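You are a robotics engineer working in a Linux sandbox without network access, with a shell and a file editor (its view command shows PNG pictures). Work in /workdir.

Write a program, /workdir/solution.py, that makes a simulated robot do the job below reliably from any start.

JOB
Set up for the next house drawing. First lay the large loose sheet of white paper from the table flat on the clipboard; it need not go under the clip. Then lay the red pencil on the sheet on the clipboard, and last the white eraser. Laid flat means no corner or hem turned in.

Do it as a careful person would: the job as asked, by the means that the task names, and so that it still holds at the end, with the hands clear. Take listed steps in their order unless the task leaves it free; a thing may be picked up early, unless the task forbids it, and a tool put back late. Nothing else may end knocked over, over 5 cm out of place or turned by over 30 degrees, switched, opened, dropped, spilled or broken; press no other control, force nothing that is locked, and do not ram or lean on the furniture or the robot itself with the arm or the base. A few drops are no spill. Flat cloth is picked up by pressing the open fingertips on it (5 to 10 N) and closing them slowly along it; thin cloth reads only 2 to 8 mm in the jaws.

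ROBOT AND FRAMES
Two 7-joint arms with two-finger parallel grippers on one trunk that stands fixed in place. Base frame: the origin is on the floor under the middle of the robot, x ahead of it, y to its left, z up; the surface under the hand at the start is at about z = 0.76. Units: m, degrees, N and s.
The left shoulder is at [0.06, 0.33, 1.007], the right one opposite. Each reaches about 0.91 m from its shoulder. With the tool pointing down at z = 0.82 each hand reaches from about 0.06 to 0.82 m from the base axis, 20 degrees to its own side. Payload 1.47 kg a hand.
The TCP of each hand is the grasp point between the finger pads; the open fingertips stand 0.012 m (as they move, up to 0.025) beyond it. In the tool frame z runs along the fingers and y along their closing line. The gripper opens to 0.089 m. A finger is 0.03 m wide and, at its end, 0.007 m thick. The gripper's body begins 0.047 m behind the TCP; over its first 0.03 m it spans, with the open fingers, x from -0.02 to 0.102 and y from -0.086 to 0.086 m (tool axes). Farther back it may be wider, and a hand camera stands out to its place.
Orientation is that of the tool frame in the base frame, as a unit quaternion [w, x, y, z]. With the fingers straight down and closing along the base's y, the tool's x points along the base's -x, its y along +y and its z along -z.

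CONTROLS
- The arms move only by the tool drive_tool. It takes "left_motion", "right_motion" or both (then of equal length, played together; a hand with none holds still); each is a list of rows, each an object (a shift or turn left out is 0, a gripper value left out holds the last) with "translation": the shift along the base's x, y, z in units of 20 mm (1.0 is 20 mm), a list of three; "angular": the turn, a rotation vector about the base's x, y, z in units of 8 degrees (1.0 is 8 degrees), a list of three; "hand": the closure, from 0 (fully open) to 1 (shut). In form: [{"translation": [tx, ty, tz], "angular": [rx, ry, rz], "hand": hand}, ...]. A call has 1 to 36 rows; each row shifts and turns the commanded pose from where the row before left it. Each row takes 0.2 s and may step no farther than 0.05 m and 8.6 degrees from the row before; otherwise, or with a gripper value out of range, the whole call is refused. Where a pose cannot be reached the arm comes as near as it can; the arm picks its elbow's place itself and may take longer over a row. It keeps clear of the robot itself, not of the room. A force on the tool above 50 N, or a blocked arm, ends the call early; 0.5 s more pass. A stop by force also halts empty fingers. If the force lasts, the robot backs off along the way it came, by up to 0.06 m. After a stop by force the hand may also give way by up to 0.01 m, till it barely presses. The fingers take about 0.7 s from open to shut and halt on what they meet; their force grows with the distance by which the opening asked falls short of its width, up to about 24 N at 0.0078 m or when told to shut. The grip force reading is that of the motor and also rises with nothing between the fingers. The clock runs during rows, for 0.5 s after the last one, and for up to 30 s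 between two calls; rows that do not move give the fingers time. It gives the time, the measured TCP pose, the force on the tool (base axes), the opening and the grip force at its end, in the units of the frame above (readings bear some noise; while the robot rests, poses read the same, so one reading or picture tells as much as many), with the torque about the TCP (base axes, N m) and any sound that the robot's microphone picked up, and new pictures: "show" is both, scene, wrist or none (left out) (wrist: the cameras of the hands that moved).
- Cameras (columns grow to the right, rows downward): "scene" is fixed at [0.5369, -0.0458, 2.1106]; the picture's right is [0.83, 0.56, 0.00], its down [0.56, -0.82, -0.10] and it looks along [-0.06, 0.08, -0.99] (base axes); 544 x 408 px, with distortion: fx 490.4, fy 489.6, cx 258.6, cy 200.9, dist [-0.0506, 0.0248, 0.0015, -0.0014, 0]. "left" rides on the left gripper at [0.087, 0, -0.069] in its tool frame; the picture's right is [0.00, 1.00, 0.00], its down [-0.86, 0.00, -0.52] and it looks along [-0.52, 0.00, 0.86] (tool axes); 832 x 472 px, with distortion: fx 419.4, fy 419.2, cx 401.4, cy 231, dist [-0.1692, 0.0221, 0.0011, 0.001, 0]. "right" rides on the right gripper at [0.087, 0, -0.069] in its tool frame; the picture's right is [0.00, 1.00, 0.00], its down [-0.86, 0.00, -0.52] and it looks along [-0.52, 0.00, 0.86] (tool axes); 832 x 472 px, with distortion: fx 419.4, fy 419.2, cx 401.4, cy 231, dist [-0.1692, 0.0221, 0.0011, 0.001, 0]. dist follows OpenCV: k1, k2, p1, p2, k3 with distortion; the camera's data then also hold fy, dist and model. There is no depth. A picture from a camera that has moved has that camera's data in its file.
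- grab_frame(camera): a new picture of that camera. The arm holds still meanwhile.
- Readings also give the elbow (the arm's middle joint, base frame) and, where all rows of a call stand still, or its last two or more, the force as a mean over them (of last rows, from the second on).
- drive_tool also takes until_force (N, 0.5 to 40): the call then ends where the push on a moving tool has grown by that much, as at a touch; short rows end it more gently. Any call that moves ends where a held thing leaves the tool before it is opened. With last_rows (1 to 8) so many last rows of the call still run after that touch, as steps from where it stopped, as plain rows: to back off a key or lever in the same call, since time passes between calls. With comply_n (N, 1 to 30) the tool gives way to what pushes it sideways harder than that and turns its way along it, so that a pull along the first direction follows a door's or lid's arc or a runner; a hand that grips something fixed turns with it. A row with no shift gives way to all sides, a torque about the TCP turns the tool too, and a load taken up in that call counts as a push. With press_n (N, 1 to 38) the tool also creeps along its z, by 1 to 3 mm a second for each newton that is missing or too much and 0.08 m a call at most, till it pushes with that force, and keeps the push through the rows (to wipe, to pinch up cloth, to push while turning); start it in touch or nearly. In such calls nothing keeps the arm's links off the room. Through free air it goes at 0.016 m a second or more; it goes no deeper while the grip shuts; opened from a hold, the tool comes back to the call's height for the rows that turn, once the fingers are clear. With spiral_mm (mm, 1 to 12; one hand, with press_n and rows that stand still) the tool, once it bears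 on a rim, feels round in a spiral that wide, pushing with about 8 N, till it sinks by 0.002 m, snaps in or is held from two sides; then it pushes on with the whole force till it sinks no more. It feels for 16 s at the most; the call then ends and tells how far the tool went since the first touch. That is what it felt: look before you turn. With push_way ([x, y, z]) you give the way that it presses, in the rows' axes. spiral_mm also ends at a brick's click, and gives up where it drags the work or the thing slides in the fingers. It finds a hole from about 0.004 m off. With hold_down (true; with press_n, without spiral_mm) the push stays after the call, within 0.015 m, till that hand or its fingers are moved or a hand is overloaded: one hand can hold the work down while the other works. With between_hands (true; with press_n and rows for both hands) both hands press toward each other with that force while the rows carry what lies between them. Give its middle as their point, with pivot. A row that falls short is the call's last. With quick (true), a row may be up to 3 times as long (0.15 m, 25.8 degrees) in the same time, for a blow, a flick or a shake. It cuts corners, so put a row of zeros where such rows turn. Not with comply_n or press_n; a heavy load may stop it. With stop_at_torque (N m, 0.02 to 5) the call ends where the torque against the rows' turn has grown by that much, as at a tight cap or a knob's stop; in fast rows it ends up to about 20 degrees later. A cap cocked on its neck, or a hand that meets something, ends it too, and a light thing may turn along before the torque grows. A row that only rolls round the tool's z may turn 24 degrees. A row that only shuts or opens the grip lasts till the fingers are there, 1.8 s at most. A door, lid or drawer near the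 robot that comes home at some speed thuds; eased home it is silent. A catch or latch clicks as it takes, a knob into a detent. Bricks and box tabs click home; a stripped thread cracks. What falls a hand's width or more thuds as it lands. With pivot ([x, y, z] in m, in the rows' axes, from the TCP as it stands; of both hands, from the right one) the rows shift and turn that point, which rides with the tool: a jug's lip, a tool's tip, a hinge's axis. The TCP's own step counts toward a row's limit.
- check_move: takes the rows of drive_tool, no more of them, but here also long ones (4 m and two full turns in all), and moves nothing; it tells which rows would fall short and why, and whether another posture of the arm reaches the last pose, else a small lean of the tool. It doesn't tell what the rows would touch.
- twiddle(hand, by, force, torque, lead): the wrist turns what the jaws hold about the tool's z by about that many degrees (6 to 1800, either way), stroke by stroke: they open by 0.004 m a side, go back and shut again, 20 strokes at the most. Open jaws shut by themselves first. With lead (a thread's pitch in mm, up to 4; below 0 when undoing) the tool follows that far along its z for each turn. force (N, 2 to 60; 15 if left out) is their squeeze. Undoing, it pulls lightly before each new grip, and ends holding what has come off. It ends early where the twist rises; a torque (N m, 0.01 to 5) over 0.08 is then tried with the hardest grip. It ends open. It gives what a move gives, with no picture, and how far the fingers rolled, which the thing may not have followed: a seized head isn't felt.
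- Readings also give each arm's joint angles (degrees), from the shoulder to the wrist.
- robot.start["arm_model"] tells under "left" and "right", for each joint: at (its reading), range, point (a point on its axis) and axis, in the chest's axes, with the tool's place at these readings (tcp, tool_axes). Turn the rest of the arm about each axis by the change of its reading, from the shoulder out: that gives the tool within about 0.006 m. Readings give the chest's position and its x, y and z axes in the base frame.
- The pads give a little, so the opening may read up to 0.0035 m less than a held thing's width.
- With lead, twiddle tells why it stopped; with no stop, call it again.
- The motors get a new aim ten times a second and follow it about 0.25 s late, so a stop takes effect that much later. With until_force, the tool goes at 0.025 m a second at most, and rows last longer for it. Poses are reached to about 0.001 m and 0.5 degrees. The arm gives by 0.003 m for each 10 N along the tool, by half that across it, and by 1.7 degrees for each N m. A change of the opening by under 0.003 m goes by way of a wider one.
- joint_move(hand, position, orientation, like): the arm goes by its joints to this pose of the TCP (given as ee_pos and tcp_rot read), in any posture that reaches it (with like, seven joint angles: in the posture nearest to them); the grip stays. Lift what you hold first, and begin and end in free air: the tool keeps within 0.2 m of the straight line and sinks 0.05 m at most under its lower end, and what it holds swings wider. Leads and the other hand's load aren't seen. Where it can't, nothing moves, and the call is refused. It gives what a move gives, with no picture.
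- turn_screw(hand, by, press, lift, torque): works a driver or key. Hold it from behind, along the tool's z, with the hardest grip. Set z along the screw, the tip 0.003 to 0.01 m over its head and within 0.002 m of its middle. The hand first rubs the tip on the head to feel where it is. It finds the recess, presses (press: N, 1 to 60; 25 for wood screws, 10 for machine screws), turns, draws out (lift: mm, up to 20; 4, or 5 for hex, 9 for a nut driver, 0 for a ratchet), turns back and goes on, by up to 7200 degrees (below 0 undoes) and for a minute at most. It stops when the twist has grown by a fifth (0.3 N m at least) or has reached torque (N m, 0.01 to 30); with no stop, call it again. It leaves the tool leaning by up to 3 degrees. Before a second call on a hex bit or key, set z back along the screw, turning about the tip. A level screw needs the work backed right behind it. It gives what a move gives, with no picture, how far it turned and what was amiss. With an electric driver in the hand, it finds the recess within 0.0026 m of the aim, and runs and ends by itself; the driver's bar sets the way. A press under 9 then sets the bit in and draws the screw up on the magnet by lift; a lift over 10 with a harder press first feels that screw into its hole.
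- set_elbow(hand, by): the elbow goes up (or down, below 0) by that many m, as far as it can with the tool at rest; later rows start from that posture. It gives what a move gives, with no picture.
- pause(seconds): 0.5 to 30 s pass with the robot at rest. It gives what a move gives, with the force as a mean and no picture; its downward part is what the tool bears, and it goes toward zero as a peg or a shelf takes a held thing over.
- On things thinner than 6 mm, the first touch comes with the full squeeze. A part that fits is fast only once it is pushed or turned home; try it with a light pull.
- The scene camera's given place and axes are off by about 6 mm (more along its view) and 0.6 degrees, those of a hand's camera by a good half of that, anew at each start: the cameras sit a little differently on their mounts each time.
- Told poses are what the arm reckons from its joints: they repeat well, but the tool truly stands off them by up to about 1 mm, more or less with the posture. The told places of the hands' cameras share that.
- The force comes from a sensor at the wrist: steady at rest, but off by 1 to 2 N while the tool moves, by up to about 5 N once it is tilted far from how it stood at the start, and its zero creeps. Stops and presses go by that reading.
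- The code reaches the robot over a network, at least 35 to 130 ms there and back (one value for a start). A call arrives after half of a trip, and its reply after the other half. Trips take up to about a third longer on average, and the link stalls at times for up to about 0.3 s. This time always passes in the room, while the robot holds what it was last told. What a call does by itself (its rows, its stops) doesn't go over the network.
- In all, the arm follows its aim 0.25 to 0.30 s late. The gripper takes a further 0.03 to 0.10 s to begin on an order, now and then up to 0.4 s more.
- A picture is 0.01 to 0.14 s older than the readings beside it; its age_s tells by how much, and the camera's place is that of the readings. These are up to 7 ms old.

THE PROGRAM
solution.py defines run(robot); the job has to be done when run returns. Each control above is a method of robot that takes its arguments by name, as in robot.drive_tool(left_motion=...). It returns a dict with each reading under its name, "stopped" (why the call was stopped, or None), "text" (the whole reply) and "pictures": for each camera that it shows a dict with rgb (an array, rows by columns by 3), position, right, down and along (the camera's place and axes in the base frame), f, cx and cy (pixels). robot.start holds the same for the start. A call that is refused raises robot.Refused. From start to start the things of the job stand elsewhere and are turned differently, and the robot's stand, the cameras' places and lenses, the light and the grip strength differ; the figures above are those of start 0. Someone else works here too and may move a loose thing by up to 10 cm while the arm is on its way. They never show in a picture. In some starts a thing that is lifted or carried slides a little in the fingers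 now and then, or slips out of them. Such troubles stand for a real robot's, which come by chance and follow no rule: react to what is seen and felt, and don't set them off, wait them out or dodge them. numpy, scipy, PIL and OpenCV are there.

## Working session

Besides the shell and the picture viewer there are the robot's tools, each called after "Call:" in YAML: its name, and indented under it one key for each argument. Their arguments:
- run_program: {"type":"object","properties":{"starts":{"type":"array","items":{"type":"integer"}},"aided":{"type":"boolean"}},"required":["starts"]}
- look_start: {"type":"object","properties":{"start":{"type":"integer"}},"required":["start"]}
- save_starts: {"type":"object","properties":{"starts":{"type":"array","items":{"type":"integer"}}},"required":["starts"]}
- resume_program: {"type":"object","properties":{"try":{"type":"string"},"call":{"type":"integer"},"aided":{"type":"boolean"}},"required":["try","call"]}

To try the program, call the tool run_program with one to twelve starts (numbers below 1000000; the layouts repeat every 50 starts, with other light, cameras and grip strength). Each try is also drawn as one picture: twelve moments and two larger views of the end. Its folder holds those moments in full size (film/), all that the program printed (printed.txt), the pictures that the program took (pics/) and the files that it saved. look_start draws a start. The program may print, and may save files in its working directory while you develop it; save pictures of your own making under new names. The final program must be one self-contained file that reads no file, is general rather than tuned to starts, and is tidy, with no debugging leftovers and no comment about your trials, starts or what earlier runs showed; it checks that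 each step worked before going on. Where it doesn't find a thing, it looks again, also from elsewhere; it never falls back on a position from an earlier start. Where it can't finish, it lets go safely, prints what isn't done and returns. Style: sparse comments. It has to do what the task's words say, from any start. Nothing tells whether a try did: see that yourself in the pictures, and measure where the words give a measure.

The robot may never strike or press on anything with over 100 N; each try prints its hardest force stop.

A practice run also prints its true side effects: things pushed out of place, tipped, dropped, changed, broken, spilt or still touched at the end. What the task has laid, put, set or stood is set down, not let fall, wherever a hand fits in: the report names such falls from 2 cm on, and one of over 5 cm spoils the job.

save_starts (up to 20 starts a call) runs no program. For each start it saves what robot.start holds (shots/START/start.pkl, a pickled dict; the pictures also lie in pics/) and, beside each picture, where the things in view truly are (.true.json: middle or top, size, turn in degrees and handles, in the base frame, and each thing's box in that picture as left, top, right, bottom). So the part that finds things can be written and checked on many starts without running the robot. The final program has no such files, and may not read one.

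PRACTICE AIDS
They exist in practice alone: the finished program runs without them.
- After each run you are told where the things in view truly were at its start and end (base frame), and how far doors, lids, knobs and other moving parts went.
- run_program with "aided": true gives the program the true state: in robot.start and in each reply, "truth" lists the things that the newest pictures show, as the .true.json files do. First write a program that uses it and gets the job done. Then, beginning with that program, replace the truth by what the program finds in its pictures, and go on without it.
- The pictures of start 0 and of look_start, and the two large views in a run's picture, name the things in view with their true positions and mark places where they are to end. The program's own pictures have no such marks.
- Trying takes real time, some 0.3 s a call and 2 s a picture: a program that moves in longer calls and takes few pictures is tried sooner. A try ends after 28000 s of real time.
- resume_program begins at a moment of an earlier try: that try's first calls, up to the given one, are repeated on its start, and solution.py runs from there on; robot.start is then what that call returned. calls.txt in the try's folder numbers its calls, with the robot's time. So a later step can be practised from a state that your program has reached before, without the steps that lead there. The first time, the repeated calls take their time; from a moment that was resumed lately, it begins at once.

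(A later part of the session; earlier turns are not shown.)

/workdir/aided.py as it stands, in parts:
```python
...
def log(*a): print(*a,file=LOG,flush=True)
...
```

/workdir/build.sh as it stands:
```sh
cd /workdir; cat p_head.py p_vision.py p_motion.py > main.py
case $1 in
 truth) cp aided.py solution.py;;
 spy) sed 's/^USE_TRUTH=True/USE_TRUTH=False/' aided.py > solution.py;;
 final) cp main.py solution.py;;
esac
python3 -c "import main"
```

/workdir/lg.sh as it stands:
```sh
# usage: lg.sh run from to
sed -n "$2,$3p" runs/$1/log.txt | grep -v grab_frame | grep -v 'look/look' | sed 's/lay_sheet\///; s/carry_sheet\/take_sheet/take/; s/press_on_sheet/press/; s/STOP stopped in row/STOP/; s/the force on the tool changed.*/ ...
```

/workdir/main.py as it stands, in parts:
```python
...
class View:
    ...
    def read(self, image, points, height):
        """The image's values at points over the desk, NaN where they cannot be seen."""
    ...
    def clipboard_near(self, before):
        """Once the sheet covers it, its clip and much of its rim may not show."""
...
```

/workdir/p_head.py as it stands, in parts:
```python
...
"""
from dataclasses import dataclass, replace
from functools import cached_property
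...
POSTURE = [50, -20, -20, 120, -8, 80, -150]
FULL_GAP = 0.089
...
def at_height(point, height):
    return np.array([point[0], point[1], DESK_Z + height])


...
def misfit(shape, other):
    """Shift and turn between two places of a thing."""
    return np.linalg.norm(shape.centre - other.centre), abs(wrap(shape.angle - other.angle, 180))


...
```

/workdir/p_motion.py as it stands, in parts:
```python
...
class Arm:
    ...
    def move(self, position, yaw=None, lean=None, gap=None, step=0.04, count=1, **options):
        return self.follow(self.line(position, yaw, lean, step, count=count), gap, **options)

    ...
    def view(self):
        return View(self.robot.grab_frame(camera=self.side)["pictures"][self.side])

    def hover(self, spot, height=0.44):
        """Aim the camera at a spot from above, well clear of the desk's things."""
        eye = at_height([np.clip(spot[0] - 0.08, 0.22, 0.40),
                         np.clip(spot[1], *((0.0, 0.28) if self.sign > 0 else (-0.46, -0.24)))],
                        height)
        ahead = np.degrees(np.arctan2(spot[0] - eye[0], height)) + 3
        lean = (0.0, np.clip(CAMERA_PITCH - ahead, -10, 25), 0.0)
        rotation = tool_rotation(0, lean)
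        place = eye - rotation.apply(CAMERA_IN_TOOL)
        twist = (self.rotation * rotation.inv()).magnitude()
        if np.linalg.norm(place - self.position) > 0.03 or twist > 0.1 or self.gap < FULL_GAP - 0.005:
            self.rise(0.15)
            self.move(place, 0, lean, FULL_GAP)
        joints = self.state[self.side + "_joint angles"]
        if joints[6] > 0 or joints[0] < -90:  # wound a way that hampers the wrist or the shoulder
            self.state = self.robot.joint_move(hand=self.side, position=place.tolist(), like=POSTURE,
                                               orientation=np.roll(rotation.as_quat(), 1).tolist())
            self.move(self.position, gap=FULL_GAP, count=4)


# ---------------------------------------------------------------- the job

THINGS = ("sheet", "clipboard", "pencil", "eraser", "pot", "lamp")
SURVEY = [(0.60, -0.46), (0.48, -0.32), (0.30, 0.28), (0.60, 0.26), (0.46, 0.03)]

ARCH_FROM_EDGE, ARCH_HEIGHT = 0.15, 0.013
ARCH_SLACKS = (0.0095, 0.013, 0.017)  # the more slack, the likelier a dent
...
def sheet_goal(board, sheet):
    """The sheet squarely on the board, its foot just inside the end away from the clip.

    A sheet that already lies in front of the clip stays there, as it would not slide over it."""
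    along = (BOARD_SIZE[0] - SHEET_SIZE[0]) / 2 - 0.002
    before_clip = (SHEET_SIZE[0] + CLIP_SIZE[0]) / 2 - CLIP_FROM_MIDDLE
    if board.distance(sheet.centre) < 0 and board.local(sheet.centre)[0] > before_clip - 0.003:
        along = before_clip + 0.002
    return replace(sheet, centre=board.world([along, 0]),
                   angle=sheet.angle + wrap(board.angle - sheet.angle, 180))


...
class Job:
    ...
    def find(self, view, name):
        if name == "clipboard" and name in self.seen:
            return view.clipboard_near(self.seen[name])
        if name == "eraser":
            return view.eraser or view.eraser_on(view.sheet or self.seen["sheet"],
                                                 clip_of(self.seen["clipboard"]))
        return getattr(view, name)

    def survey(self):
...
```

Call:
run_program:
  starts: [1,5,6,9,10,21,24,28]
  aided: true

```text
start 1: the program ran to its end; ended at 172 s after 105 calls; force stops 0; side effects: none; picture: runs/029_start1/film.png
truly, at the start (base frame, m): scrap paper sheet middle [0.48, -0.29, 0.76], its own corners [[0.373, -0.437, 0.76], [0.583, -0.44, 0.76], [0.587, -0.143, 0.76], [0.377, -0.14, 0.76]], 100% lying open; clipboard top [0.553, 0.007, 0.763], turned 166.0 degrees; two B pencil middle [0.56, 0.176, 0.764], turned 176.0 degrees; eraser middle [0.495, 0.264, 0.766], turned -23.0 degrees; clipboard middle [0.575, -0.002, 0.764], turned 166.0 degrees; pencil pot middle [0.68, 0.257, 0.81], turned -90.0 degrees; wire clip middle [0.686, -0.03, 0.765], turned to -0.8 degrees (shut -1.0, open 75.0)
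truly, at the end (base frame, m): scrap paper sheet middle [0.553, 0.001, 0.764], its own corners [[0.432, 0.138, 0.763], [0.384, -0.067, 0.763], [0.673, -0.135, 0.768], [0.721, 0.069, 0.769]], 100% lying open; clipboard top [0.553, 0.007, 0.763], turned 166.0 degrees; two B pencil middle [0.583, -0.009, 0.767], turned -104.0 degrees; eraser middle [0.523, 0.009, 0.769], turned -103.0 degrees; clipboard middle [0.575, -0.002, 0.764], turned 166.0 degrees; hard pencil middle [0.573, -0.55, 0.764], turned -8.0 degrees; soft pencil middle [0.568, -0.585, 0.764], turned 3.0 degrees
truly, parts that move: wire clip turns from -1 (shut) to 75 (open) degrees: -0.8 at the start, -0.8 to -0.8 on the way, -0.8 at the end; lamp head turns from -25 (shut) to 20 (open) degrees: 0 at the start, 0 to 0 on the way, 0 at the end; lamp switch turns from -10 (shut) to 10 (open) degrees: 10 at the start, 10 to 10 on the way, 10 at the end; ink pad lid turns from 0 (shut) to 172 (open) degrees: 172 at the start, 172 to 172 on the way, 172 at the end

start 5: the program ran to its end; ended at 167 s after 102 calls; force stops 0; side effects: none; picture: runs/029_start5/film.png
truly, at the start (base frame, m): scrap paper sheet middle [0.43, -0.29, 0.76], its own corners [[0.323, -0.437, 0.76], [0.533, -0.44, 0.76], [0.537, -0.143, 0.76], [0.327, -0.14, 0.76]], 100% lying open; clipboard top [0.412, -0.007, 0.763], turned 177.0 degrees; two B pencil middle [0.257, 0.313, 0.764], turned 51.0 degrees; eraser middle [0.319, 0.155, 0.766], turned 168.0 degrees; clipboard middle [0.435, -0.012, 0.764], turned 177.0 degrees; pencil pot middle [0.574, 0.257, 0.81], turned -90.0 degrees; wire clip middle [0.549, -0.018, 0.765], turned to -0.8 degrees (shut -1.0, open 75.0); long ruler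 middle [0.705, -0.04, 0.761], turned 88.0 degrees; lamp head middle [0.55, 0.564, 1.061], turned to 0.0 degrees (shut -25.0, open 20.0); art brush middle [0.767, -0.07, 0.765], turned -87.0 degrees; broad set square middle [0.74, 0.319, 0.761], turned -82.0 degrees
truly, at the end (base frame, m): scrap paper sheet middle [0.415, -0.006, 0.764], its own corners [[0.557, -0.12, 0.769], [0.569, 0.09, 0.769], [0.273, 0.107, 0.763], [0.26, -0.102, 0.763]], 100% lying open; clipboard top [0.412, -0.007, 0.763], turned 177.0 degrees; two B pencil middle [0.456, -0.002, 0.767], turned 87.0 degrees; eraser middle [0.389, -0.007, 0.769], turned -94.0 degrees; hard pencil middle [0.467, -0.55, 0.764], turned -8.0 degrees; clipboard middle [0.435, -0.012, 0.764], turned 177.0 degrees; soft pencil middle [0.462, -0.585, 0.764], turned 3.0 degrees; colour pencil middle [0.657, -0.485, 0.764], turned 1.0 degrees; colour pencil middle [0.667, -0.45, 0.764], turned -2.0 degrees; pencil pot middle [0.574, 0.257, 0.81], turned -90.0 degrees; long ruler middle [0.705, -0.04, 0.761], turned 88.0 degrees
truly, parts that move: wire clip turns from -1 (shut) to 75 (open) degrees: -0.8 at the start, -0.8 to -0.8 on the way, -0.8 at the end; lamp head turns from -25 (shut) to 20 (open) degrees: 0 at the start, 0 to 0 on the way, 0 at the end; shavings drawer slides from 0 (shut) to 50 (open) mm: 0 at the start, 0 to 0 on the way, 0 at the end; lamp switch turns from -10 (shut) to 10 (open) degrees: 10 at the start, 10 to 10 on the way, 10 at the end

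start 6: the program ran to its end; ended at 212 s after 134 calls; force stops 0; side effects: none; picture: runs/029_start6/film.png
truly, at the start (base frame, m): scrap paper sheet middle [0.58, -0.34, 0.76], its own corners [[0.473, -0.487, 0.76], [0.683, -0.49, 0.76], [0.687, -0.193, 0.76], [0.477, -0.19, 0.76]], 100% lying open; clipboard top [0.57, 0.004, 0.763], turned 168.0 degrees; two B pencil middle [0.523, 0.31, 0.764], turned -146.0 degrees; eraser middle [0.399, 0.273, 0.766], turned -82.0 degrees; clipboard middle [0.592, -0.004, 0.764], turned 168.0 degrees; wire clip middle [0.704, -0.028, 0.765], turned to -0.8 degrees (shut -1.0, open 75.0); pencil pot middle [0.689, 0.207, 0.81], turned -90.0 degrees
truly, at the end (base frame, m): scrap paper sheet middle [0.563, 0.003, 0.764], its own corners [[0.687, -0.13, 0.768], [0.73, 0.075, 0.768], [0.44, 0.137, 0.763], [0.396, -0.068, 0.763]], 100% lying open; clipboard top [0.57, 0.004, 0.763], turned 168.0 degrees; two B pencil middle [0.595, 0.002, 0.767], turned -102.0 degrees; eraser middle [0.535, 0.013, 0.769], turned -101.0 degrees; clipboard middle [0.592, -0.004, 0.764], turned 168.0 degrees; hard pencil middle [0.582, -0.6, 0.764], turned -8.0 degrees; soft pencil middle [0.577, -0.635, 0.764], turned 3.0 degrees; pencil pot middle [0.689, 0.207, 0.81], turned -90.0 degrees
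truly, parts that move: wire clip turns from -1 (shut) to 75 (open) degrees: -0.8 at the start, -0.8 to -0.8 on the way, -0.8 at the end; lamp head turns from -25 (shut) to 20 (open) degrees: 0 at the start, 0 to 0 on the way, 0 at the end; paint box lid turns from 0 (shut) to 172 (open) degrees: 172 at the start, 172 to 172 on the way, 172 at the end; lamp switch turns from -10 (shut) to 10 (open) degrees: 10 at the start, 10 to 10 on the way, 10 at the end; ink pad lid turns from 0 (shut) to 172 (open) degrees: 172 at the start, 172 to 172 on the way, 172 at the end

start 9: the program ran to its end; ended at 203 s after 126 calls; force stops 0; side effects: none; picture: runs/029_start9/film.png
truly, at the start (base frame, m): scrap paper sheet middle [0.428, -0.237, 0.76], its own corners [[0.319, -0.383, 0.76], [0.529, -0.388, 0.76], [0.537, -0.092, 0.76], [0.327, -0.086, 0.76]], 100% lying open; clipboard top [0.483, 0.055, 0.763], turned 16.0 degrees; two B pencil middle [0.414, 0.331, 0.764], turned -18.0 degrees; eraser middle [0.296, 0.401, 0.766], turned 142.0 degrees; lamp head middle [0.55, 0.614, 1.061], turned to 0.0 degrees (shut -25.0, open 20.0); wire clip middle [0.35, 0.021, 0.765], turned to -0.8 degrees (shut -1.0, open 75.0); pencil pot middle [0.592, 0.307, 0.81], turned -90.0 degrees; clipboard middle [0.46, 0.052, 0.764], turned 16.0 degrees; lamp switch middle [0.518, 0.607, 0.793], turned to 10.0 degrees (shut -10.0, open 10.0)
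truly, at the end (base frame, m): scrap paper sheet middle [0.488, 0.066, 0.764], its own corners [[0.317, 0.125, 0.767], [0.376, -0.077, 0.769], [0.66, 0.007, 0.763], [0.602, 0.208, 0.763]], 100% lying open; clipboard top [0.484, 0.055, 0.763], turned 16.0 degrees; two B pencil middle [0.499, 0.041, 0.767], turned 16.0 degrees; eraser middle [0.48, 0.098, 0.769], turned 17.0 degrees; hard pencil middle [0.485, -0.5, 0.764], turned -8.0 degrees; clipboard middle [0.46, 0.052, 0.764], turned 16.0 degrees; soft pencil middle [0.48, -0.535, 0.764], turned 3.0 degrees; wire clip middle [0.35, 0.021, 0.765], turned to -0.8 degrees (shut -1.0, open 75.0); colour pencil middle [0.675, -0.435, 0.764], turned 1.0 degrees; colour pencil middle [0.685, -0.4, 0.764], turned -2.0 degrees; pencil pot middle [0.592, 0.307, 0.81], turned -90.0 degrees; long ruler middle [0.723, 0.01, 0.761], turned 88.0 degrees
truly, parts that move: lamp head turns from -25 (shut) to 20 (open) degrees: 0 at the start, 0 to 0 on the way, 0 at the end; wire clip turns from -1 (shut) to 75 (open) degrees: -0.8 at the start, -0.8 to -0.8 on the way, -0.8 at the end; lamp switch turns from -10 (shut) to 10 (open) degrees: 10 at the start, 10 to 10 on the way, 10 at the end; shavings drawer slides from 0 (shut) to 50 (open) mm: 0 at the start, 0 to 0 on the way, 0 at the end; ink pad lid turns from 0 (shut) to 172 (open) degrees: 172 at the start, 172 to 172 on the way, 172 at the end; sharpener crank turns from 0 (shut) to 360 (open) degrees: 0 at the start, 0 to 0 on the way, 0 at the end

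start 10: the program ran to its end; ended at 222 s after 137 calls; force stops 0; side effects: none; picture: runs/029_start10/film.png
truly, at the start (base frame, m): scrap paper sheet middle [0.43, -0.24, 0.76], its own corners [[0.323, -0.387, 0.76], [0.533, -0.39, 0.76], [0.537, -0.093, 0.76], [0.327, -0.09, 0.76]], 100% lying open; clipboard top [0.432, 0.087, 0.763], turned -174.0 degrees; two B pencil middle [0.211, 0.223, 0.764], turned 80.0 degrees; eraser middle [0.395, 0.306, 0.766], turned 22.0 degrees; pencil pot middle [0.603, 0.307, 0.81], turned -90.0 degrees; lamp head middle [0.55, 0.614, 1.061], turned to 0.0 degrees (shut -25.0, open 20.0); clipboard middle [0.456, 0.086, 0.764], turned -174.0 degrees; lamp switch middle [0.518, 0.607, 0.793], turned to 10.0 degrees (shut -10.0, open 10.0); wire clip middle [0.57, 0.097, 0.765], turned to -0.8 degrees (shut -1.0, open 75.0); drawing lamp middle [0.55, 0.635, 0.922], turned -90.0 degrees; broad set square middle [0.769, 0.369, 0.761], turned -82.0 degrees
truly, at the end (base frame, m): scrap paper sheet middle [0.429, 0.084, 0.764], its own corners [[0.271, 0.173, 0.763], [0.292, -0.036, 0.763], [0.587, -0.006, 0.768], [0.566, 0.203, 0.769]], 100% lying open; clipboard top [0.432, 0.087, 0.763], turned -174.0 degrees; two B pencil middle [0.456, 0.097, 0.767], turned 97.0 degrees; eraser middle [0.397, 0.083, 0.769], turned 95.0 degrees; clipboard middle [0.456, 0.086, 0.764], turned -174.0 degrees; hard pencil middle [0.496, -0.5, 0.764], turned -8.0 degrees; wire clip middle [0.57, 0.097, 0.765], turned to -0.8 degrees (shut -1.0, open 75.0); soft pencil middle [0.491, -0.535, 0.764], turned 3.0 degrees; pencil pot middle [0.603, 0.307, 0.81], turned -90.0 degrees; colour pencil middle [0.696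, -0.4, 0.764], turned -2.0 degrees; colour pencil middle [0.686, -0.435, 0.764], turned 1.0 degrees
truly, parts that move: lamp head turns from -25 (shut) to 20 (open) degrees: 0 at the start, 0 to 0 on the way, 0 at the end; lamp switch turns from -10 (shut) to 10 (open) degrees: 10 at the start, 10 to 10 on the way, 10 at the end; wire clip turns from -1 (shut) to 75 (open) degrees: -0.8 at the start, -0.8 to -0.8 on the way, -0.8 at the end; shavings drawer slides from 0 (shut) to 50 (open) mm: 0 at the start, 0 to 0 on the way, 0 at the end

start 21: the program ran to its end; ended at 206 s after 121 calls; force stops 0; side effects: none; picture: runs/029_start21/film.png
truly, at the start (base frame, m): scrap paper sheet middle [0.431, -0.241, 0.76], its own corners [[0.324, -0.388, 0.76], [0.534, -0.391, 0.76], [0.537, -0.094, 0.76], [0.327, -0.091, 0.76]], 100% lying open; clipboard top [0.386, 0.017, 0.763], turned -169.0 degrees; two B pencil middle [0.325, 0.462, 0.764], turned 168.0 degrees; eraser middle [0.222, 0.305, 0.766], turned 124.0 degrees; lamp head middle [0.55, 0.614, 1.061], turned to 0.0 degrees (shut -25.0, open 20.0); pencil pot middle [0.598, 0.307, 0.81], turned -90.0 degrees; clipboard middle [0.41, 0.018, 0.764], turned -169.0 degrees; lamp switch middle [0.518, 0.607, 0.793], turned to 10.0 degrees (shut -10.0, open 10.0); wire clip middle [0.523, 0.038, 0.765], turned to -0.8 degrees (shut -1.0, open 75.0); drawing lamp middle [0.55, 0.635, 0.922], turned -90.0 degrees; broad set square middle [0.764, 0.369, 0.761], turned -82.0 degrees
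truly, at the end (base frame, m): scrap paper sheet middle [0.381, 0.013, 0.764], its own corners [[0.216, 0.089, 0.763], [0.254, -0.117, 0.763], [0.546, -0.064, 0.768], [0.508, 0.143, 0.769]], 100% lying open; clipboard top [0.386, 0.017, 0.763], turned -169.0 degrees; two B pencil middle [0.384, -0.015, 0.767], turned -170.0 degrees; eraser middle [0.377, 0.045, 0.769], turned 11.0 degrees; hard pencil middle [0.491, -0.5, 0.764], turned -8.0 degrees; clipboard middle [0.41, 0.018, 0.764], turned -169.0 degrees; soft pencil middle [0.486, -0.535, 0.764], turned 3.0 degrees; wire clip middle [0.523, 0.038, 0.765], turned to -0.8 degrees (shut -1.0, open 75.0); colour pencil middle [0.681, -0.435, 0.764], turned 1.0 degrees; colour pencil middle [0.691, -0.4, 0.764], turned -2.0 degrees
truly, parts that move: lamp head turns from -25 (shut) to 20 (open) degrees: 0 at the start, 0 to 0 on the way, 0 at the end; lamp switch turns from -10 (shut) to 10 (open) degrees: 10 at the start, 10 to 10 on the way, 10 at the end; wire clip turns from -1 (shut) to 75 (open) degrees: -0.8 at the start, -0.8 to -0.8 on the way, -0.8 at the end; shavings drawer slides from 0 (shut) to 50 (open) mm: 0 at the start, 0 to 0 on the way, 0 at the end; sharpener crank turns from 0 (shut) to 360 (open) degrees: 0 at the start, 0 to 0 on the way, 0 at the end

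start 24: the program ran to its end; ended at 194 s after 122 calls; force stops 0; side effects: none; picture: runs/029_start24/film.png
truly, at the start (base frame, m): scrap paper sheet middle [0.426, -0.336, 0.76], its own corners [[0.315, -0.48, 0.76], [0.525, -0.489, 0.76], [0.538, -0.192, 0.76], [0.328, -0.184, 0.76]], 100% lying open; clipboard top [0.417, -0.072, 0.763], turned -167.0 degrees; two B pencil middle [0.206, 0.375, 0.764], turned 100.0 degrees; eraser middle [0.289, 0.227, 0.766], turned -59.0 degrees; clipboard middle [0.441, -0.07, 0.764], turned -167.0 degrees; wire clip middle [0.553, -0.046, 0.765], turned to -0.8 degrees (shut -1.0, open 75.0); pencil pot middle [0.554, 0.207, 0.81], turned -90.0 degrees; lamp head middle [0.55, 0.514, 1.061], turned to 0.0 degrees (shut -25.0, open 20.0); long ruler middle [0.685, -0.09, 0.761], turned 88.0 degrees; art brush middle [0.747, -0.12, 0.765], turned -87.0 degrees
truly, at the end (base frame, m): scrap paper sheet middle [0.416, -0.075, 0.764], its own corners [[0.249, -0.003, 0.763], [0.293, -0.208, 0.763], [0.583, -0.147, 0.766], [0.539, 0.058, 0.765]], 100% lying open; clipboard top [0.417, -0.072, 0.763], turned -167.0 degrees; two B pencil middle [0.43, -0.102, 0.767], turned 12.0 degrees; eraser middle [0.412, -0.045, 0.769], turned -168.0 degrees; hard pencil middle [0.447, -0.6, 0.764], turned -8.0 degrees; soft pencil middle [0.442, -0.635, 0.764], turned 3.0 degrees; clipboard middle [0.441, -0.07, 0.764], turned -167.0 degrees; wire clip middle [0.553, -0.046, 0.765], turned to -0.8 degrees (shut -1.0, open 75.0); colour pencil middle [0.637, -0.535, 0.764], turned 1.0 degrees; colour pencil middle [0.647, -0.5, 0.764], turned -2.0 degrees; pencil pot middle [0.554, 0.207, 0.81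], turned -90.0 degrees
truly, parts that move: wire clip turns from -1 (shut) to 75 (open) degrees: -0.8 at the start, -0.8 to -0.8 on the way, -0.8 at the end; lamp head turns from -25 (shut) to 20 (open) degrees: 0 at the start, 0 to 0 on the way, 0 at the end; lamp switch turns from -10 (shut) to 10 (open) degrees: 10 at the start, 10 to 10 on the way, 10 at the end; ink pad lid turns from 0 (shut) to 172 (open) degrees: 172 at the start, 172 to 172 on the way, 172 at the end; shavings drawer slides from 0 (shut) to 50 (open) mm: 0 at the start, 0 to 0 on the way, 0 at the end; paint box lid turns from 0 (shut) to 172 (open) degrees: 172 at the start, 172 to 172 on the way, 172 at the end; sharpener crank turns from 0 (shut) to 360 (open) degrees: 0 at the start, 0 to 0 on the way, 0 at the end

start 28: the program ran to its end; ended at 173 s after 102 calls; force stops 0; side effects: none; picture: runs/029_start28/film.png
truly, at the start (base frame, m): scrap paper sheet middle [0.43, -0.29, 0.76], its own corners [[0.323, -0.437, 0.76], [0.533, -0.44, 0.76], [0.537, -0.143, 0.76], [0.327, -0.14, 0.76]], 100% lying open; clipboard top [0.387, 0.02, 0.763], turned -179.0 degrees; two B pencil middle [0.303, 0.275, 0.764], turned -103.0 degrees; eraser middle [0.235, 0.33, 0.766], turned -116.0 degrees; clipboard middle [0.41, 0.017, 0.764], turned -179.0 degrees; pencil pot middle [0.602, 0.257, 0.81], turned -90.0 degrees; wire clip middle [0.525, 0.018, 0.765], turned to -0.8 degrees (shut -1.0, open 75.0); long ruler middle [0.733, -0.04, 0.761], turned 88.0 degrees; lamp switch middle [0.518, 0.557, 0.793], turned to 10.0 degrees (shut -10.0, open 10.0); art brush middle [0.795, -0.07, 0.765], turned -87.0 degrees
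truly, at the end (base frame, m): scrap paper sheet middle [0.388, 0.017, 0.764], its own corners [[0.239, 0.12, 0.763], [0.241, -0.09, 0.763], [0.538, -0.086, 0.768], [0.535, 0.124, 0.769]], 100% lying open; clipboard top [0.387, 0.02, 0.763], turned -179.0 degrees; two B pencil middle [0.42, 0.008, 0.767], turned -88.0 degrees; eraser middle [0.361, 0.011, 0.769], turned -89.0 degrees; clipboard middle [0.41, 0.017, 0.764], turned -179.0 degrees; hard pencil middle [0.495, -0.55, 0.764], turned -8.0 degrees; soft pencil middle [0.49, -0.585, 0.764], turned 3.0 degrees; colour pencil middle [0.685, -0.485, 0.764], turned 1.0 degrees; colour pencil middle [0.695, -0.45, 0.764], turned -2.0 degrees; pencil pot middle [0.602, 0.257, 0.81], turned -90.0 degrees
truly, parts that move: wire clip turns from -1 (shut) to 75 (open) degrees: -0.8 at the start, -0.8 to -0.8 on the way, -0.8 at the end; lamp switch turns from -10 (shut) to 10 (open) degrees: 10 at the start, 10 to 10 on the way, 10 at the end; lamp head turns from -25 (shut) to 20 (open) degrees: 0 at the start, 0 to 0 on the way, 0 at the end; shavings drawer slides from 0 (shut) to 50 (open) mm: 0 at the start, 0 to 0 on the way, 0 at the end
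```

```bash
cd /workdir && cat > odd.sh <<'E'
# usage: odd.sh RUNPREFIX -> grasps, stops, slips, failures only
for d in runs/$1_*; do echo "== $d $(cat $d/printed.txt | head -2 | cut -c1-100)"; python3 - $d <<'P'
import sys,re
out=[];prev=None
for l in open(sys.argv[1]+'/log.txt'):
    l=l.rstrip()
    if '?  grasp' in l: out.append(' '.join(l.split()[2:]))
    elif 'NONE' in l: out.append('none:'+l.split()[1])
    elif 'sheet_is_at False' in l: out.append('AT_FALSE')
    elif 'edge_offset' in l: out.append('e'+l.split()[2])
    elif 'SHORT' in l: out.append('SHORT@'+' '.join(l.split()[:3]))
    elif 'fall short' in l: out.append('refused')
    elif 'joint_move' in l: out.append('JM'+l.split()[0])
    elif 'held thing' in l: out.append('SLIP@'+l.split()[0])
    elif 'STOP' in l and '/touch' not in l and 'set_down' not in l: out.append('STOP@'+' '.join(l.split()[:3]))
    elif 'nudge_sheet/glide' in l: out.append('NUDGE')
    elif 'set_down' in l: out.append('down'+re.search(r'p\[.*?, .*?, (.*?)\]',l).group(1))
    elif re.search(r'pick l .* g0\.0 ',l): out.append('MISS')
    elif 'thud' in l.lower(): out.append('THUD')
    m=re.search(r'err \[\s*(\S+?)\.\s+(\S+?)\.\] (\S+)',l)
    if m and (max(abs(int(m.group(1))),abs(int(m.group(2))))>7 or abs(float(m.group(3)))>5): out.append('ERR:'+' '.join(l.split()[1:]))
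ez=[float(x) for x in re.findall(r' l p.* ez([0-9.]+)',open(sys.argv[1]+'/log.txt').read())]
print('  '+'; '.join(out),'| min ez',min(ez))
P
done
E
sh odd.sh 029
```

```text
== runs/029_start1 
  e-0.0010; e-0.0090; pencil off 0.000 yaw -4 tilt 0 w 0.008; down0.792; eraser off 0.000 yaw 156 tilt 0 w 0.02; down0.7913; JM96 | min ez 1.03
== runs/029_start10 
  JM6; e0.0090; e0.0020; SLIP@42; e0.0080; e0.0000; NUDGE; ERR:clipboard [0.448 0.085] 185.4 s0.69 err [-8. -1.] -0.6; JM88; pencil off 0.000 yaw 80 tilt -7 w 0.008; ERR:pencil [0.208 0.215] 80.4 s0.98 err [-3. -8.] 0.4; down0.7939; eraser off 0.000 yaw 22 tilt 0 w 0.02; down0.7928; ERR:clipboard [0.448 0.086] 185.2 s0.71 err [-8. 0.] -0.8 | min ez 1.02
== runs/029_start21 
  JM6; e0.0060; e-0.0040; ERR:clipboard [0.402 0.019] 190.2 s0.75 err [-8. 1.] -0.8; NUDGE; ERR:clipboard [0.402 0.019] 190.2 s0.87 err [-8. 1.] -0.8; JM73; ERR:pencil [0.316 0.462] 166.6 s0.92 err [-9. -0.] -1.4; pencil off 0.000 yaw -13 tilt 0 w 0.008; down0.7925; ERR:clipboard [0.402 0.019] 190.2 s0.82 err [-8. 1.] -0.8; eraser off 0.000 yaw 124 tilt -14 w 0.02; down0.7943; ERR:clipboard [0.402 0.019] 190.2 s0.87 err [-8. 1.] -0.8 | min ez 1.12
== runs/029_start24 
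  e0.0040; e-0.0080; ERR:sheet [ 0.435 -0.069] 11.8 s0.94 err [8. 2.] 0.1; NUDGE; ERR:sheet [ 0.424 -0.073] 12.1 s0.95 err [8. 1.] -0.0; pencil off 0.000 yaw 101 tilt 20 w 0.008; down0.7957; ERR:sheet [ 0.424 -0.073] 12.1 s0.96 err [8. 2.] 0.2; eraser off 0.000 yaw 122 tilt 0 w 0.02; down0.7918; none:eraser; ERR:sheet [ 0.424 -0.073] 12.1 s0.95 err [8. 2.] 0.2; none:eraser | min ez 1.04
== runs/029_start28 
  e0.0000; e-0.0100; JM54; pencil off 0.000 yaw 78 tilt 0 w 0.008; down0.7929; eraser off 0.000 yaw 64 tilt 7 w 0.02; down0.7935 | min ez 1.12
== runs/029_start5 
  e0.0070; e-0.0030; JM54; pencil off 0.000 yaw 51 tilt 0 w 0.008; down0.7944; eraser off 0.000 yaw -11 tilt 0 w 0.02; down0.7921 | min ez 1.11
== runs/029_start6 
  e0.0090; e0.0020; NUDGE; pencil off 0.000 yaw 34 tilt 0 w 0.008; SLIP@77; pencil off 0.000 yaw 41 tilt 0 w 0.008; down0.7922; eraser off 0.000 yaw 98 tilt 0 w 0.02; down0.7917 | min ez 1.04
== runs/029_start9 
  JM6; e0.0070; e-0.0010; pencil off 0.000 yaw -18 tilt 0 w 0.008; down0.7925; eraser off 0.000 yaw 142 tilt 0 w 0.02; MISS; eraser off 0.000 yaw 136 tilt 0 w 0.02; down0.7933 | min ez 1.08
```

View /workdir/runs/029_start6/film.png

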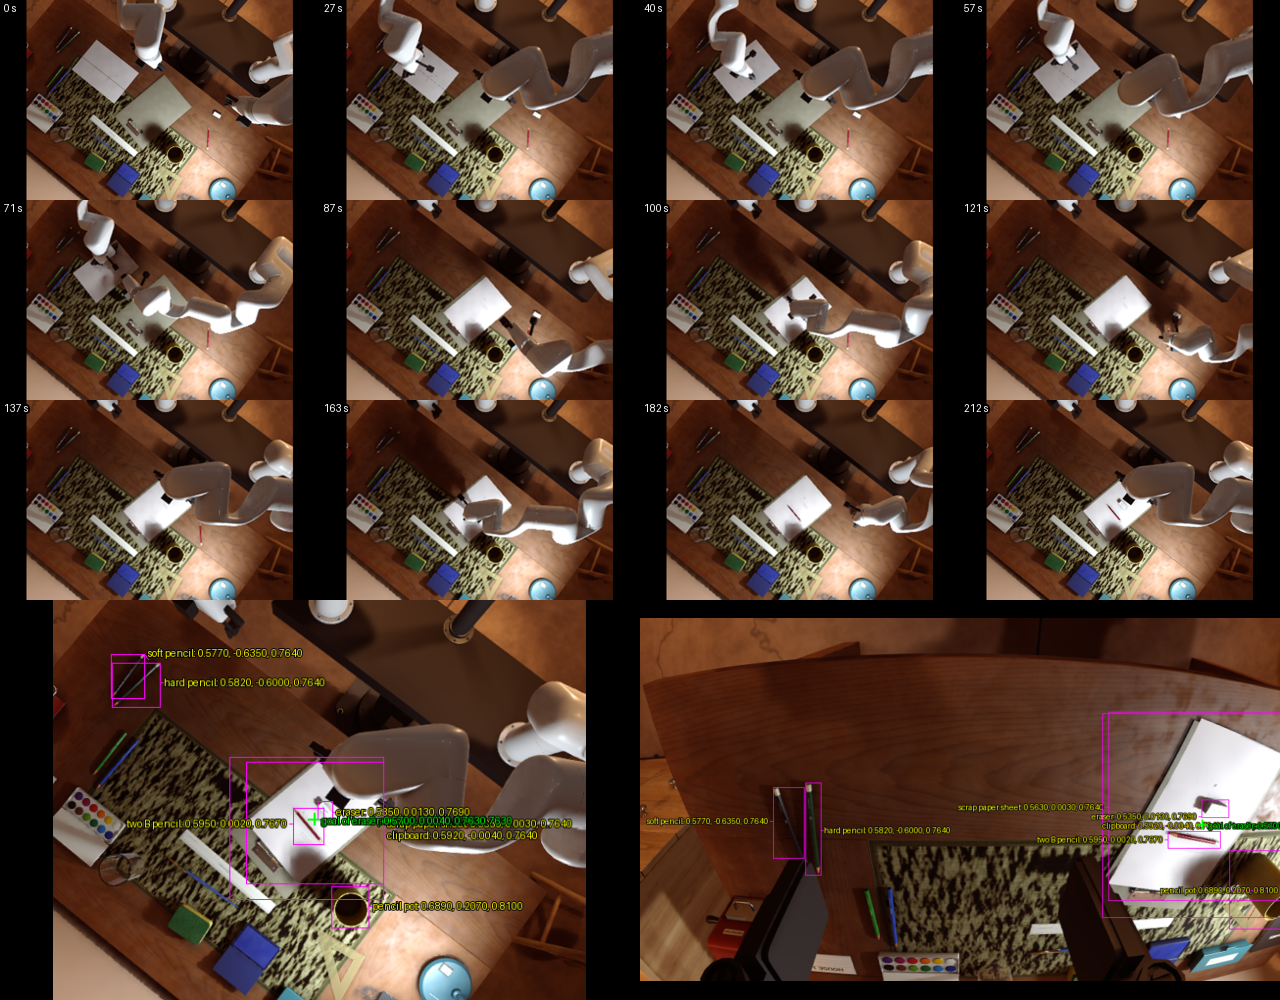

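```bash
cd /workdir && for r in runs/029_*; do grep -B1 -A1 joint_move $r/log.txt | grep -o "l p\[.*\] F\|J\[.*\]\|j7 [-0-9.]*" | tr '\n' ' ' | sed 's/ F//g'; echo; done; sh lg.sh 029_start10 52 72 170 | sed 's/ ez.*J\[[^]]*\]//'
```

```text
l p[0.47, 0.0058, 1.1122] j7 -150.2 J[-126, -23, 151, 63] l p[0.4703, 0.0055, 1.1139] j7 -139.2 J[19, 22, 22, 63] 
l p[0.2813, 0.2804, 1.1371] j7 156.0 J[-55, -44, 36, 113] l p[0.281, 0.28, 1.1375] j7 -149.6 J[52, -36, -27, 114] l p[0.2696, 0.2208, 1.1005] j7 -124.1 J[-91, 46, 135, 118] l p[0.2697, 0.2204, 1.1004] j7 -145.8 J[54, -30, -25, 119] 
l p[0.2809, 0.28, 1.1372] j7 154.6 J[-57, -45, 37, 113] l p[0.2811, 0.28, 1.1373] j7 -149.5 J[52, -36, -27, 114] l p[0.295, 0.2808, 1.1084] j7 -127.1 J[-93, 54, 137, 118] l p[0.2962, 0.28, 1.1079] j7 -151.4 J[51, -35, -28, 119] 

l p[0.2866, 0.2741, 1.1063] j7 -125.9 J[-94, 54, 138, 119] l p[0.2871, 0.2746, 1.108] j7 -150.3 J[50, -36, -26, 120] 
l p[0.2727, 0.2792, 1.1038] j7 -124.6 J[-93, 55, 136, 119] l p[0.2736, 0.2802, 1.1032] j7 -149.3 J[53, -36, -30, 120] 

l p[0.2811, 0.2804, 1.1376] j7 161.3 J[-47, -41, 33, 114] l p[0.2806, 0.2804, 1.1371] j7 -150.1 J[52, -36, -26, 115] 
42 74.2 take/reach l p[0.4171, -0.1192, 0.8905] F[0.2, 0.3, -0.6] g0.0452 STOP 3 (right: the held thing left the tool; the commanded 
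      >> sheet [0.438, -0.247, 0.76]  0.76 1.0
43 75.6 take r p[0.4345, -0.2998, 0.7737] F[-0.4, 0.0, 4.9] g0.0876   
44 77.2 take r p[0.435, -0.328, 0.9588] F[0.0, 0.0, -0.2] g0.0872   
45 78.9 carry_sheet/rise l p[0.4174, -0.1187, 0.9218] F[0.2, -0.5, -0.4] g0.0452   
46 81.1 locate/look/hover l p[0.4348, 0.087, 1.1081] F[-0.4, -0.2, -0.1] g0.0888   
   ?  clipboard [0.451 0.086] 185.1 s0.88 err [-5.  0.] -0.9
48 85.2 locate/look/hover r p[0.412, -0.2541, 1.1072] F[0.5, 0.3, -0.6] g0.0872   
   ?  sheet [ 0.435 -0.253] 5.5 s1.00 err [-4. -5.] 0.3
50 86.8 take/watch/hover l p[0.4158, 0.052, 1.1074] F[-0.3, 0.0, 0.0] g0.0888   
51 89.8 take/press/reach r p[0.439, -0.2973, 0.9101] F[0.0, 0.0, -0.1] g0.0872   
52 91.0 take/press/reach r p[0.4392, -0.2979, 0.8301] F[-0.1, -0.1, -0.2] g0.0872   
53 93.9 take/press/touch r p[0.4392, -0.2973, 0.7905] F[-0.1, 0.0, 0.0] g0.0872   
54 95.8 take/press/touch r p[0.4392, -0.2978, 0.7739] F[-0.4, -0.1, 1.3] g0.0872 STOP 7 (right: force
55 96.8 take/press r p[0.4394, -0.2978, 0.7737] F[-0.5, 0.1, 2.8] g0.0876   
   ?  sheet_is_at True
   ?  edge_offset 0.0080 slope 2.12
```

```bash
cd /workdir && for r in 9 6 21 10 24; do echo "-- $r"; grep -E "\?  (clipboard|sheet \[)|nudge_sheet/glide" runs/029_start$r/log.txt | sed 's/.*nudge.*/NUDGE/; s/ *?  //; s/clipboard/B/; s/sheet/S/; s/\[[^]]*\] [-0-9.]* s/s/; s/err //' | tr '\n' ';'; echo; done
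```

```text
-- 9
B s0.86 [-1.  3.] -0.5;S s0.91 [-4. -3.] -0.1;B s0.89 [-1.  4.] -0.5;S s1.00 [-4. -3.] -0.2;B s0.82 [2. 4.] -0.5;S s0.88 [-1.  3.] 0.0;B s0.75 [2. 4.] -0.5;S s0.90 [-1.  3.] 0.0;B s0.82 [2. 3.] -0.6;S s0.88 [-1.  3.] 0.0;
-- 6
B s0.92 [-3.  2.] -0.1;S s1.00 [-1. -6.] 0.3;B s0.92 [-3.  2.] -0.1;S s1.00 [-1. -6.] 0.2;B s0.73 [-6.  4.] -0.1;S s0.89 [0. 1.] -0.0;NUDGE;B s0.80 [-6.  2.] -0.1;S s0.90 [-0.  1.] 0.0;B s0.80 [-6.  2.] -0.1;S s0.90 [-0.  1.] -0.0;B s0.80 [-6.  2.] -0.1;S s0.90 [-0.  1.] -0.0;B s0.80 [-6.  2.] -0.1;S s0.90 [-0.  1.] 0.0;
-- 21
B s0.90 [-4.  2.] -0.8;S s0.85 [-2. -1.] -0.5;B s0.98 [-4.  2.] -0.8;S s1.00 [-3. -1.] -0.5;B s0.75 [-8.  1.] -0.8;S s1.00 [-2.  2.] 0.3;NUDGE;B s0.87 [-8.  1.] -0.8;S s1.00 [-2.  2.] 0.2;B s0.82 [-8.  1.] -0.8;S s1.00 [-2.  2.] 0.2;B s0.87 [-8.  1.] -0.8;S s1.00 [-2.  2.] 0.2;
-- 10
B s0.88 [-4.  1.] -0.8;S s0.98 [-3. -5.] 0.4;B s0.88 [-4.  1.] -0.7;S s1.00 [-4. -6.] 0.1;B s0.88 [-5.  0.] -0.9;S s1.00 [-4. -5.] 0.3;B s0.74 [-7.  0.] -0.7;S s1.00 [-2.  1.] -0.1;NUDGE;B s0.69 [-8. -1.] -0.6;S s1.00 [-2.  1.] -0.1;B s0.69 [-7.  0.] -0.7;S s1.00 [-3.  1.] -0.1;B s0.71 [-8.  0.] -0.8;S s1.00 [-2.  1.] -0.1;
-- 24
B s0.81 [7. 2.] -1.0;S s0.86 [-1. -1.] 0.1;B s0.87 [7. 2.] -0.9;S s1.00 [-1. -2.] -0.1;B s0.86 [7. 2.] -1.0;S s0.94 [8. 2.] 0.1;NUDGE;B s0.62 [4. 1.] -1.0;S s0.95 [8. 1.] -0.0;B s0.62 [5. 2.] -1.0;S s0.96 [8. 2.] 0.2;B s0.71 [4. 1.] -1.0;S s0.95 [8. 2.] 0.2;
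```

```bash
cd /workdir && python3 - <<'E'
s=open('p_motion.py').read()
def rep(a,b):
    global s
    assert s.count(a)==1,a
    s=s.replace(a,b)
a=s.index('        joints = self.state[self.side + "_joint angles"]'); b=s.index('\n\n# ---------------------------------------------------------------- the job')
s=s[:a]+'''        joints = self.state[self.side + "_joint angles"]
        if joints[6] > 0 or joints[0] < -90:
            self.unwind()
            self.move(place, 0, lean, FULL_GAP)

    def unwind(self):
        """Take up the plain posture, far from anything that the arm might swing against."""
        place = at_height([0.3, 0.25 * self.sign - 0.07], 0.36)
        self.move(place)
        with suppress(self.robot.Refused):
            self.state = self.robot.joint_move(hand=self.side, position=place.tolist(),
                                               orientation=[0, 0, 1, 0], like=POSTURE)
'''+s[b:]
rep('''        if name == "clipboard" and name in self.seen:
            return view.clipboard_near(self.seen[name])
''','''        if name == "clipboard" and name in self.seen:
            before = self.seen[name]
            board = view.clipboard_near(before)
            unmoved = board and np.all(np.less(misfit(board, before), (0.008, 2)))
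            # It was measured best while it was still bare.
            return before if unmoved and "sheet" in self.carried else board
''')
rep("/ 2 - 0.002\n    before_clip","/ 2 - 0.004\n    before_clip")
open('p_motion.py','w').write(s)
h=open('p_head.py').read()
h=h.replace('from dataclasses','from contextlib import suppress\nfrom dataclasses')
open('p_head.py','w').write(h)
E
sh build.sh spy
```

```text
(no output)
```

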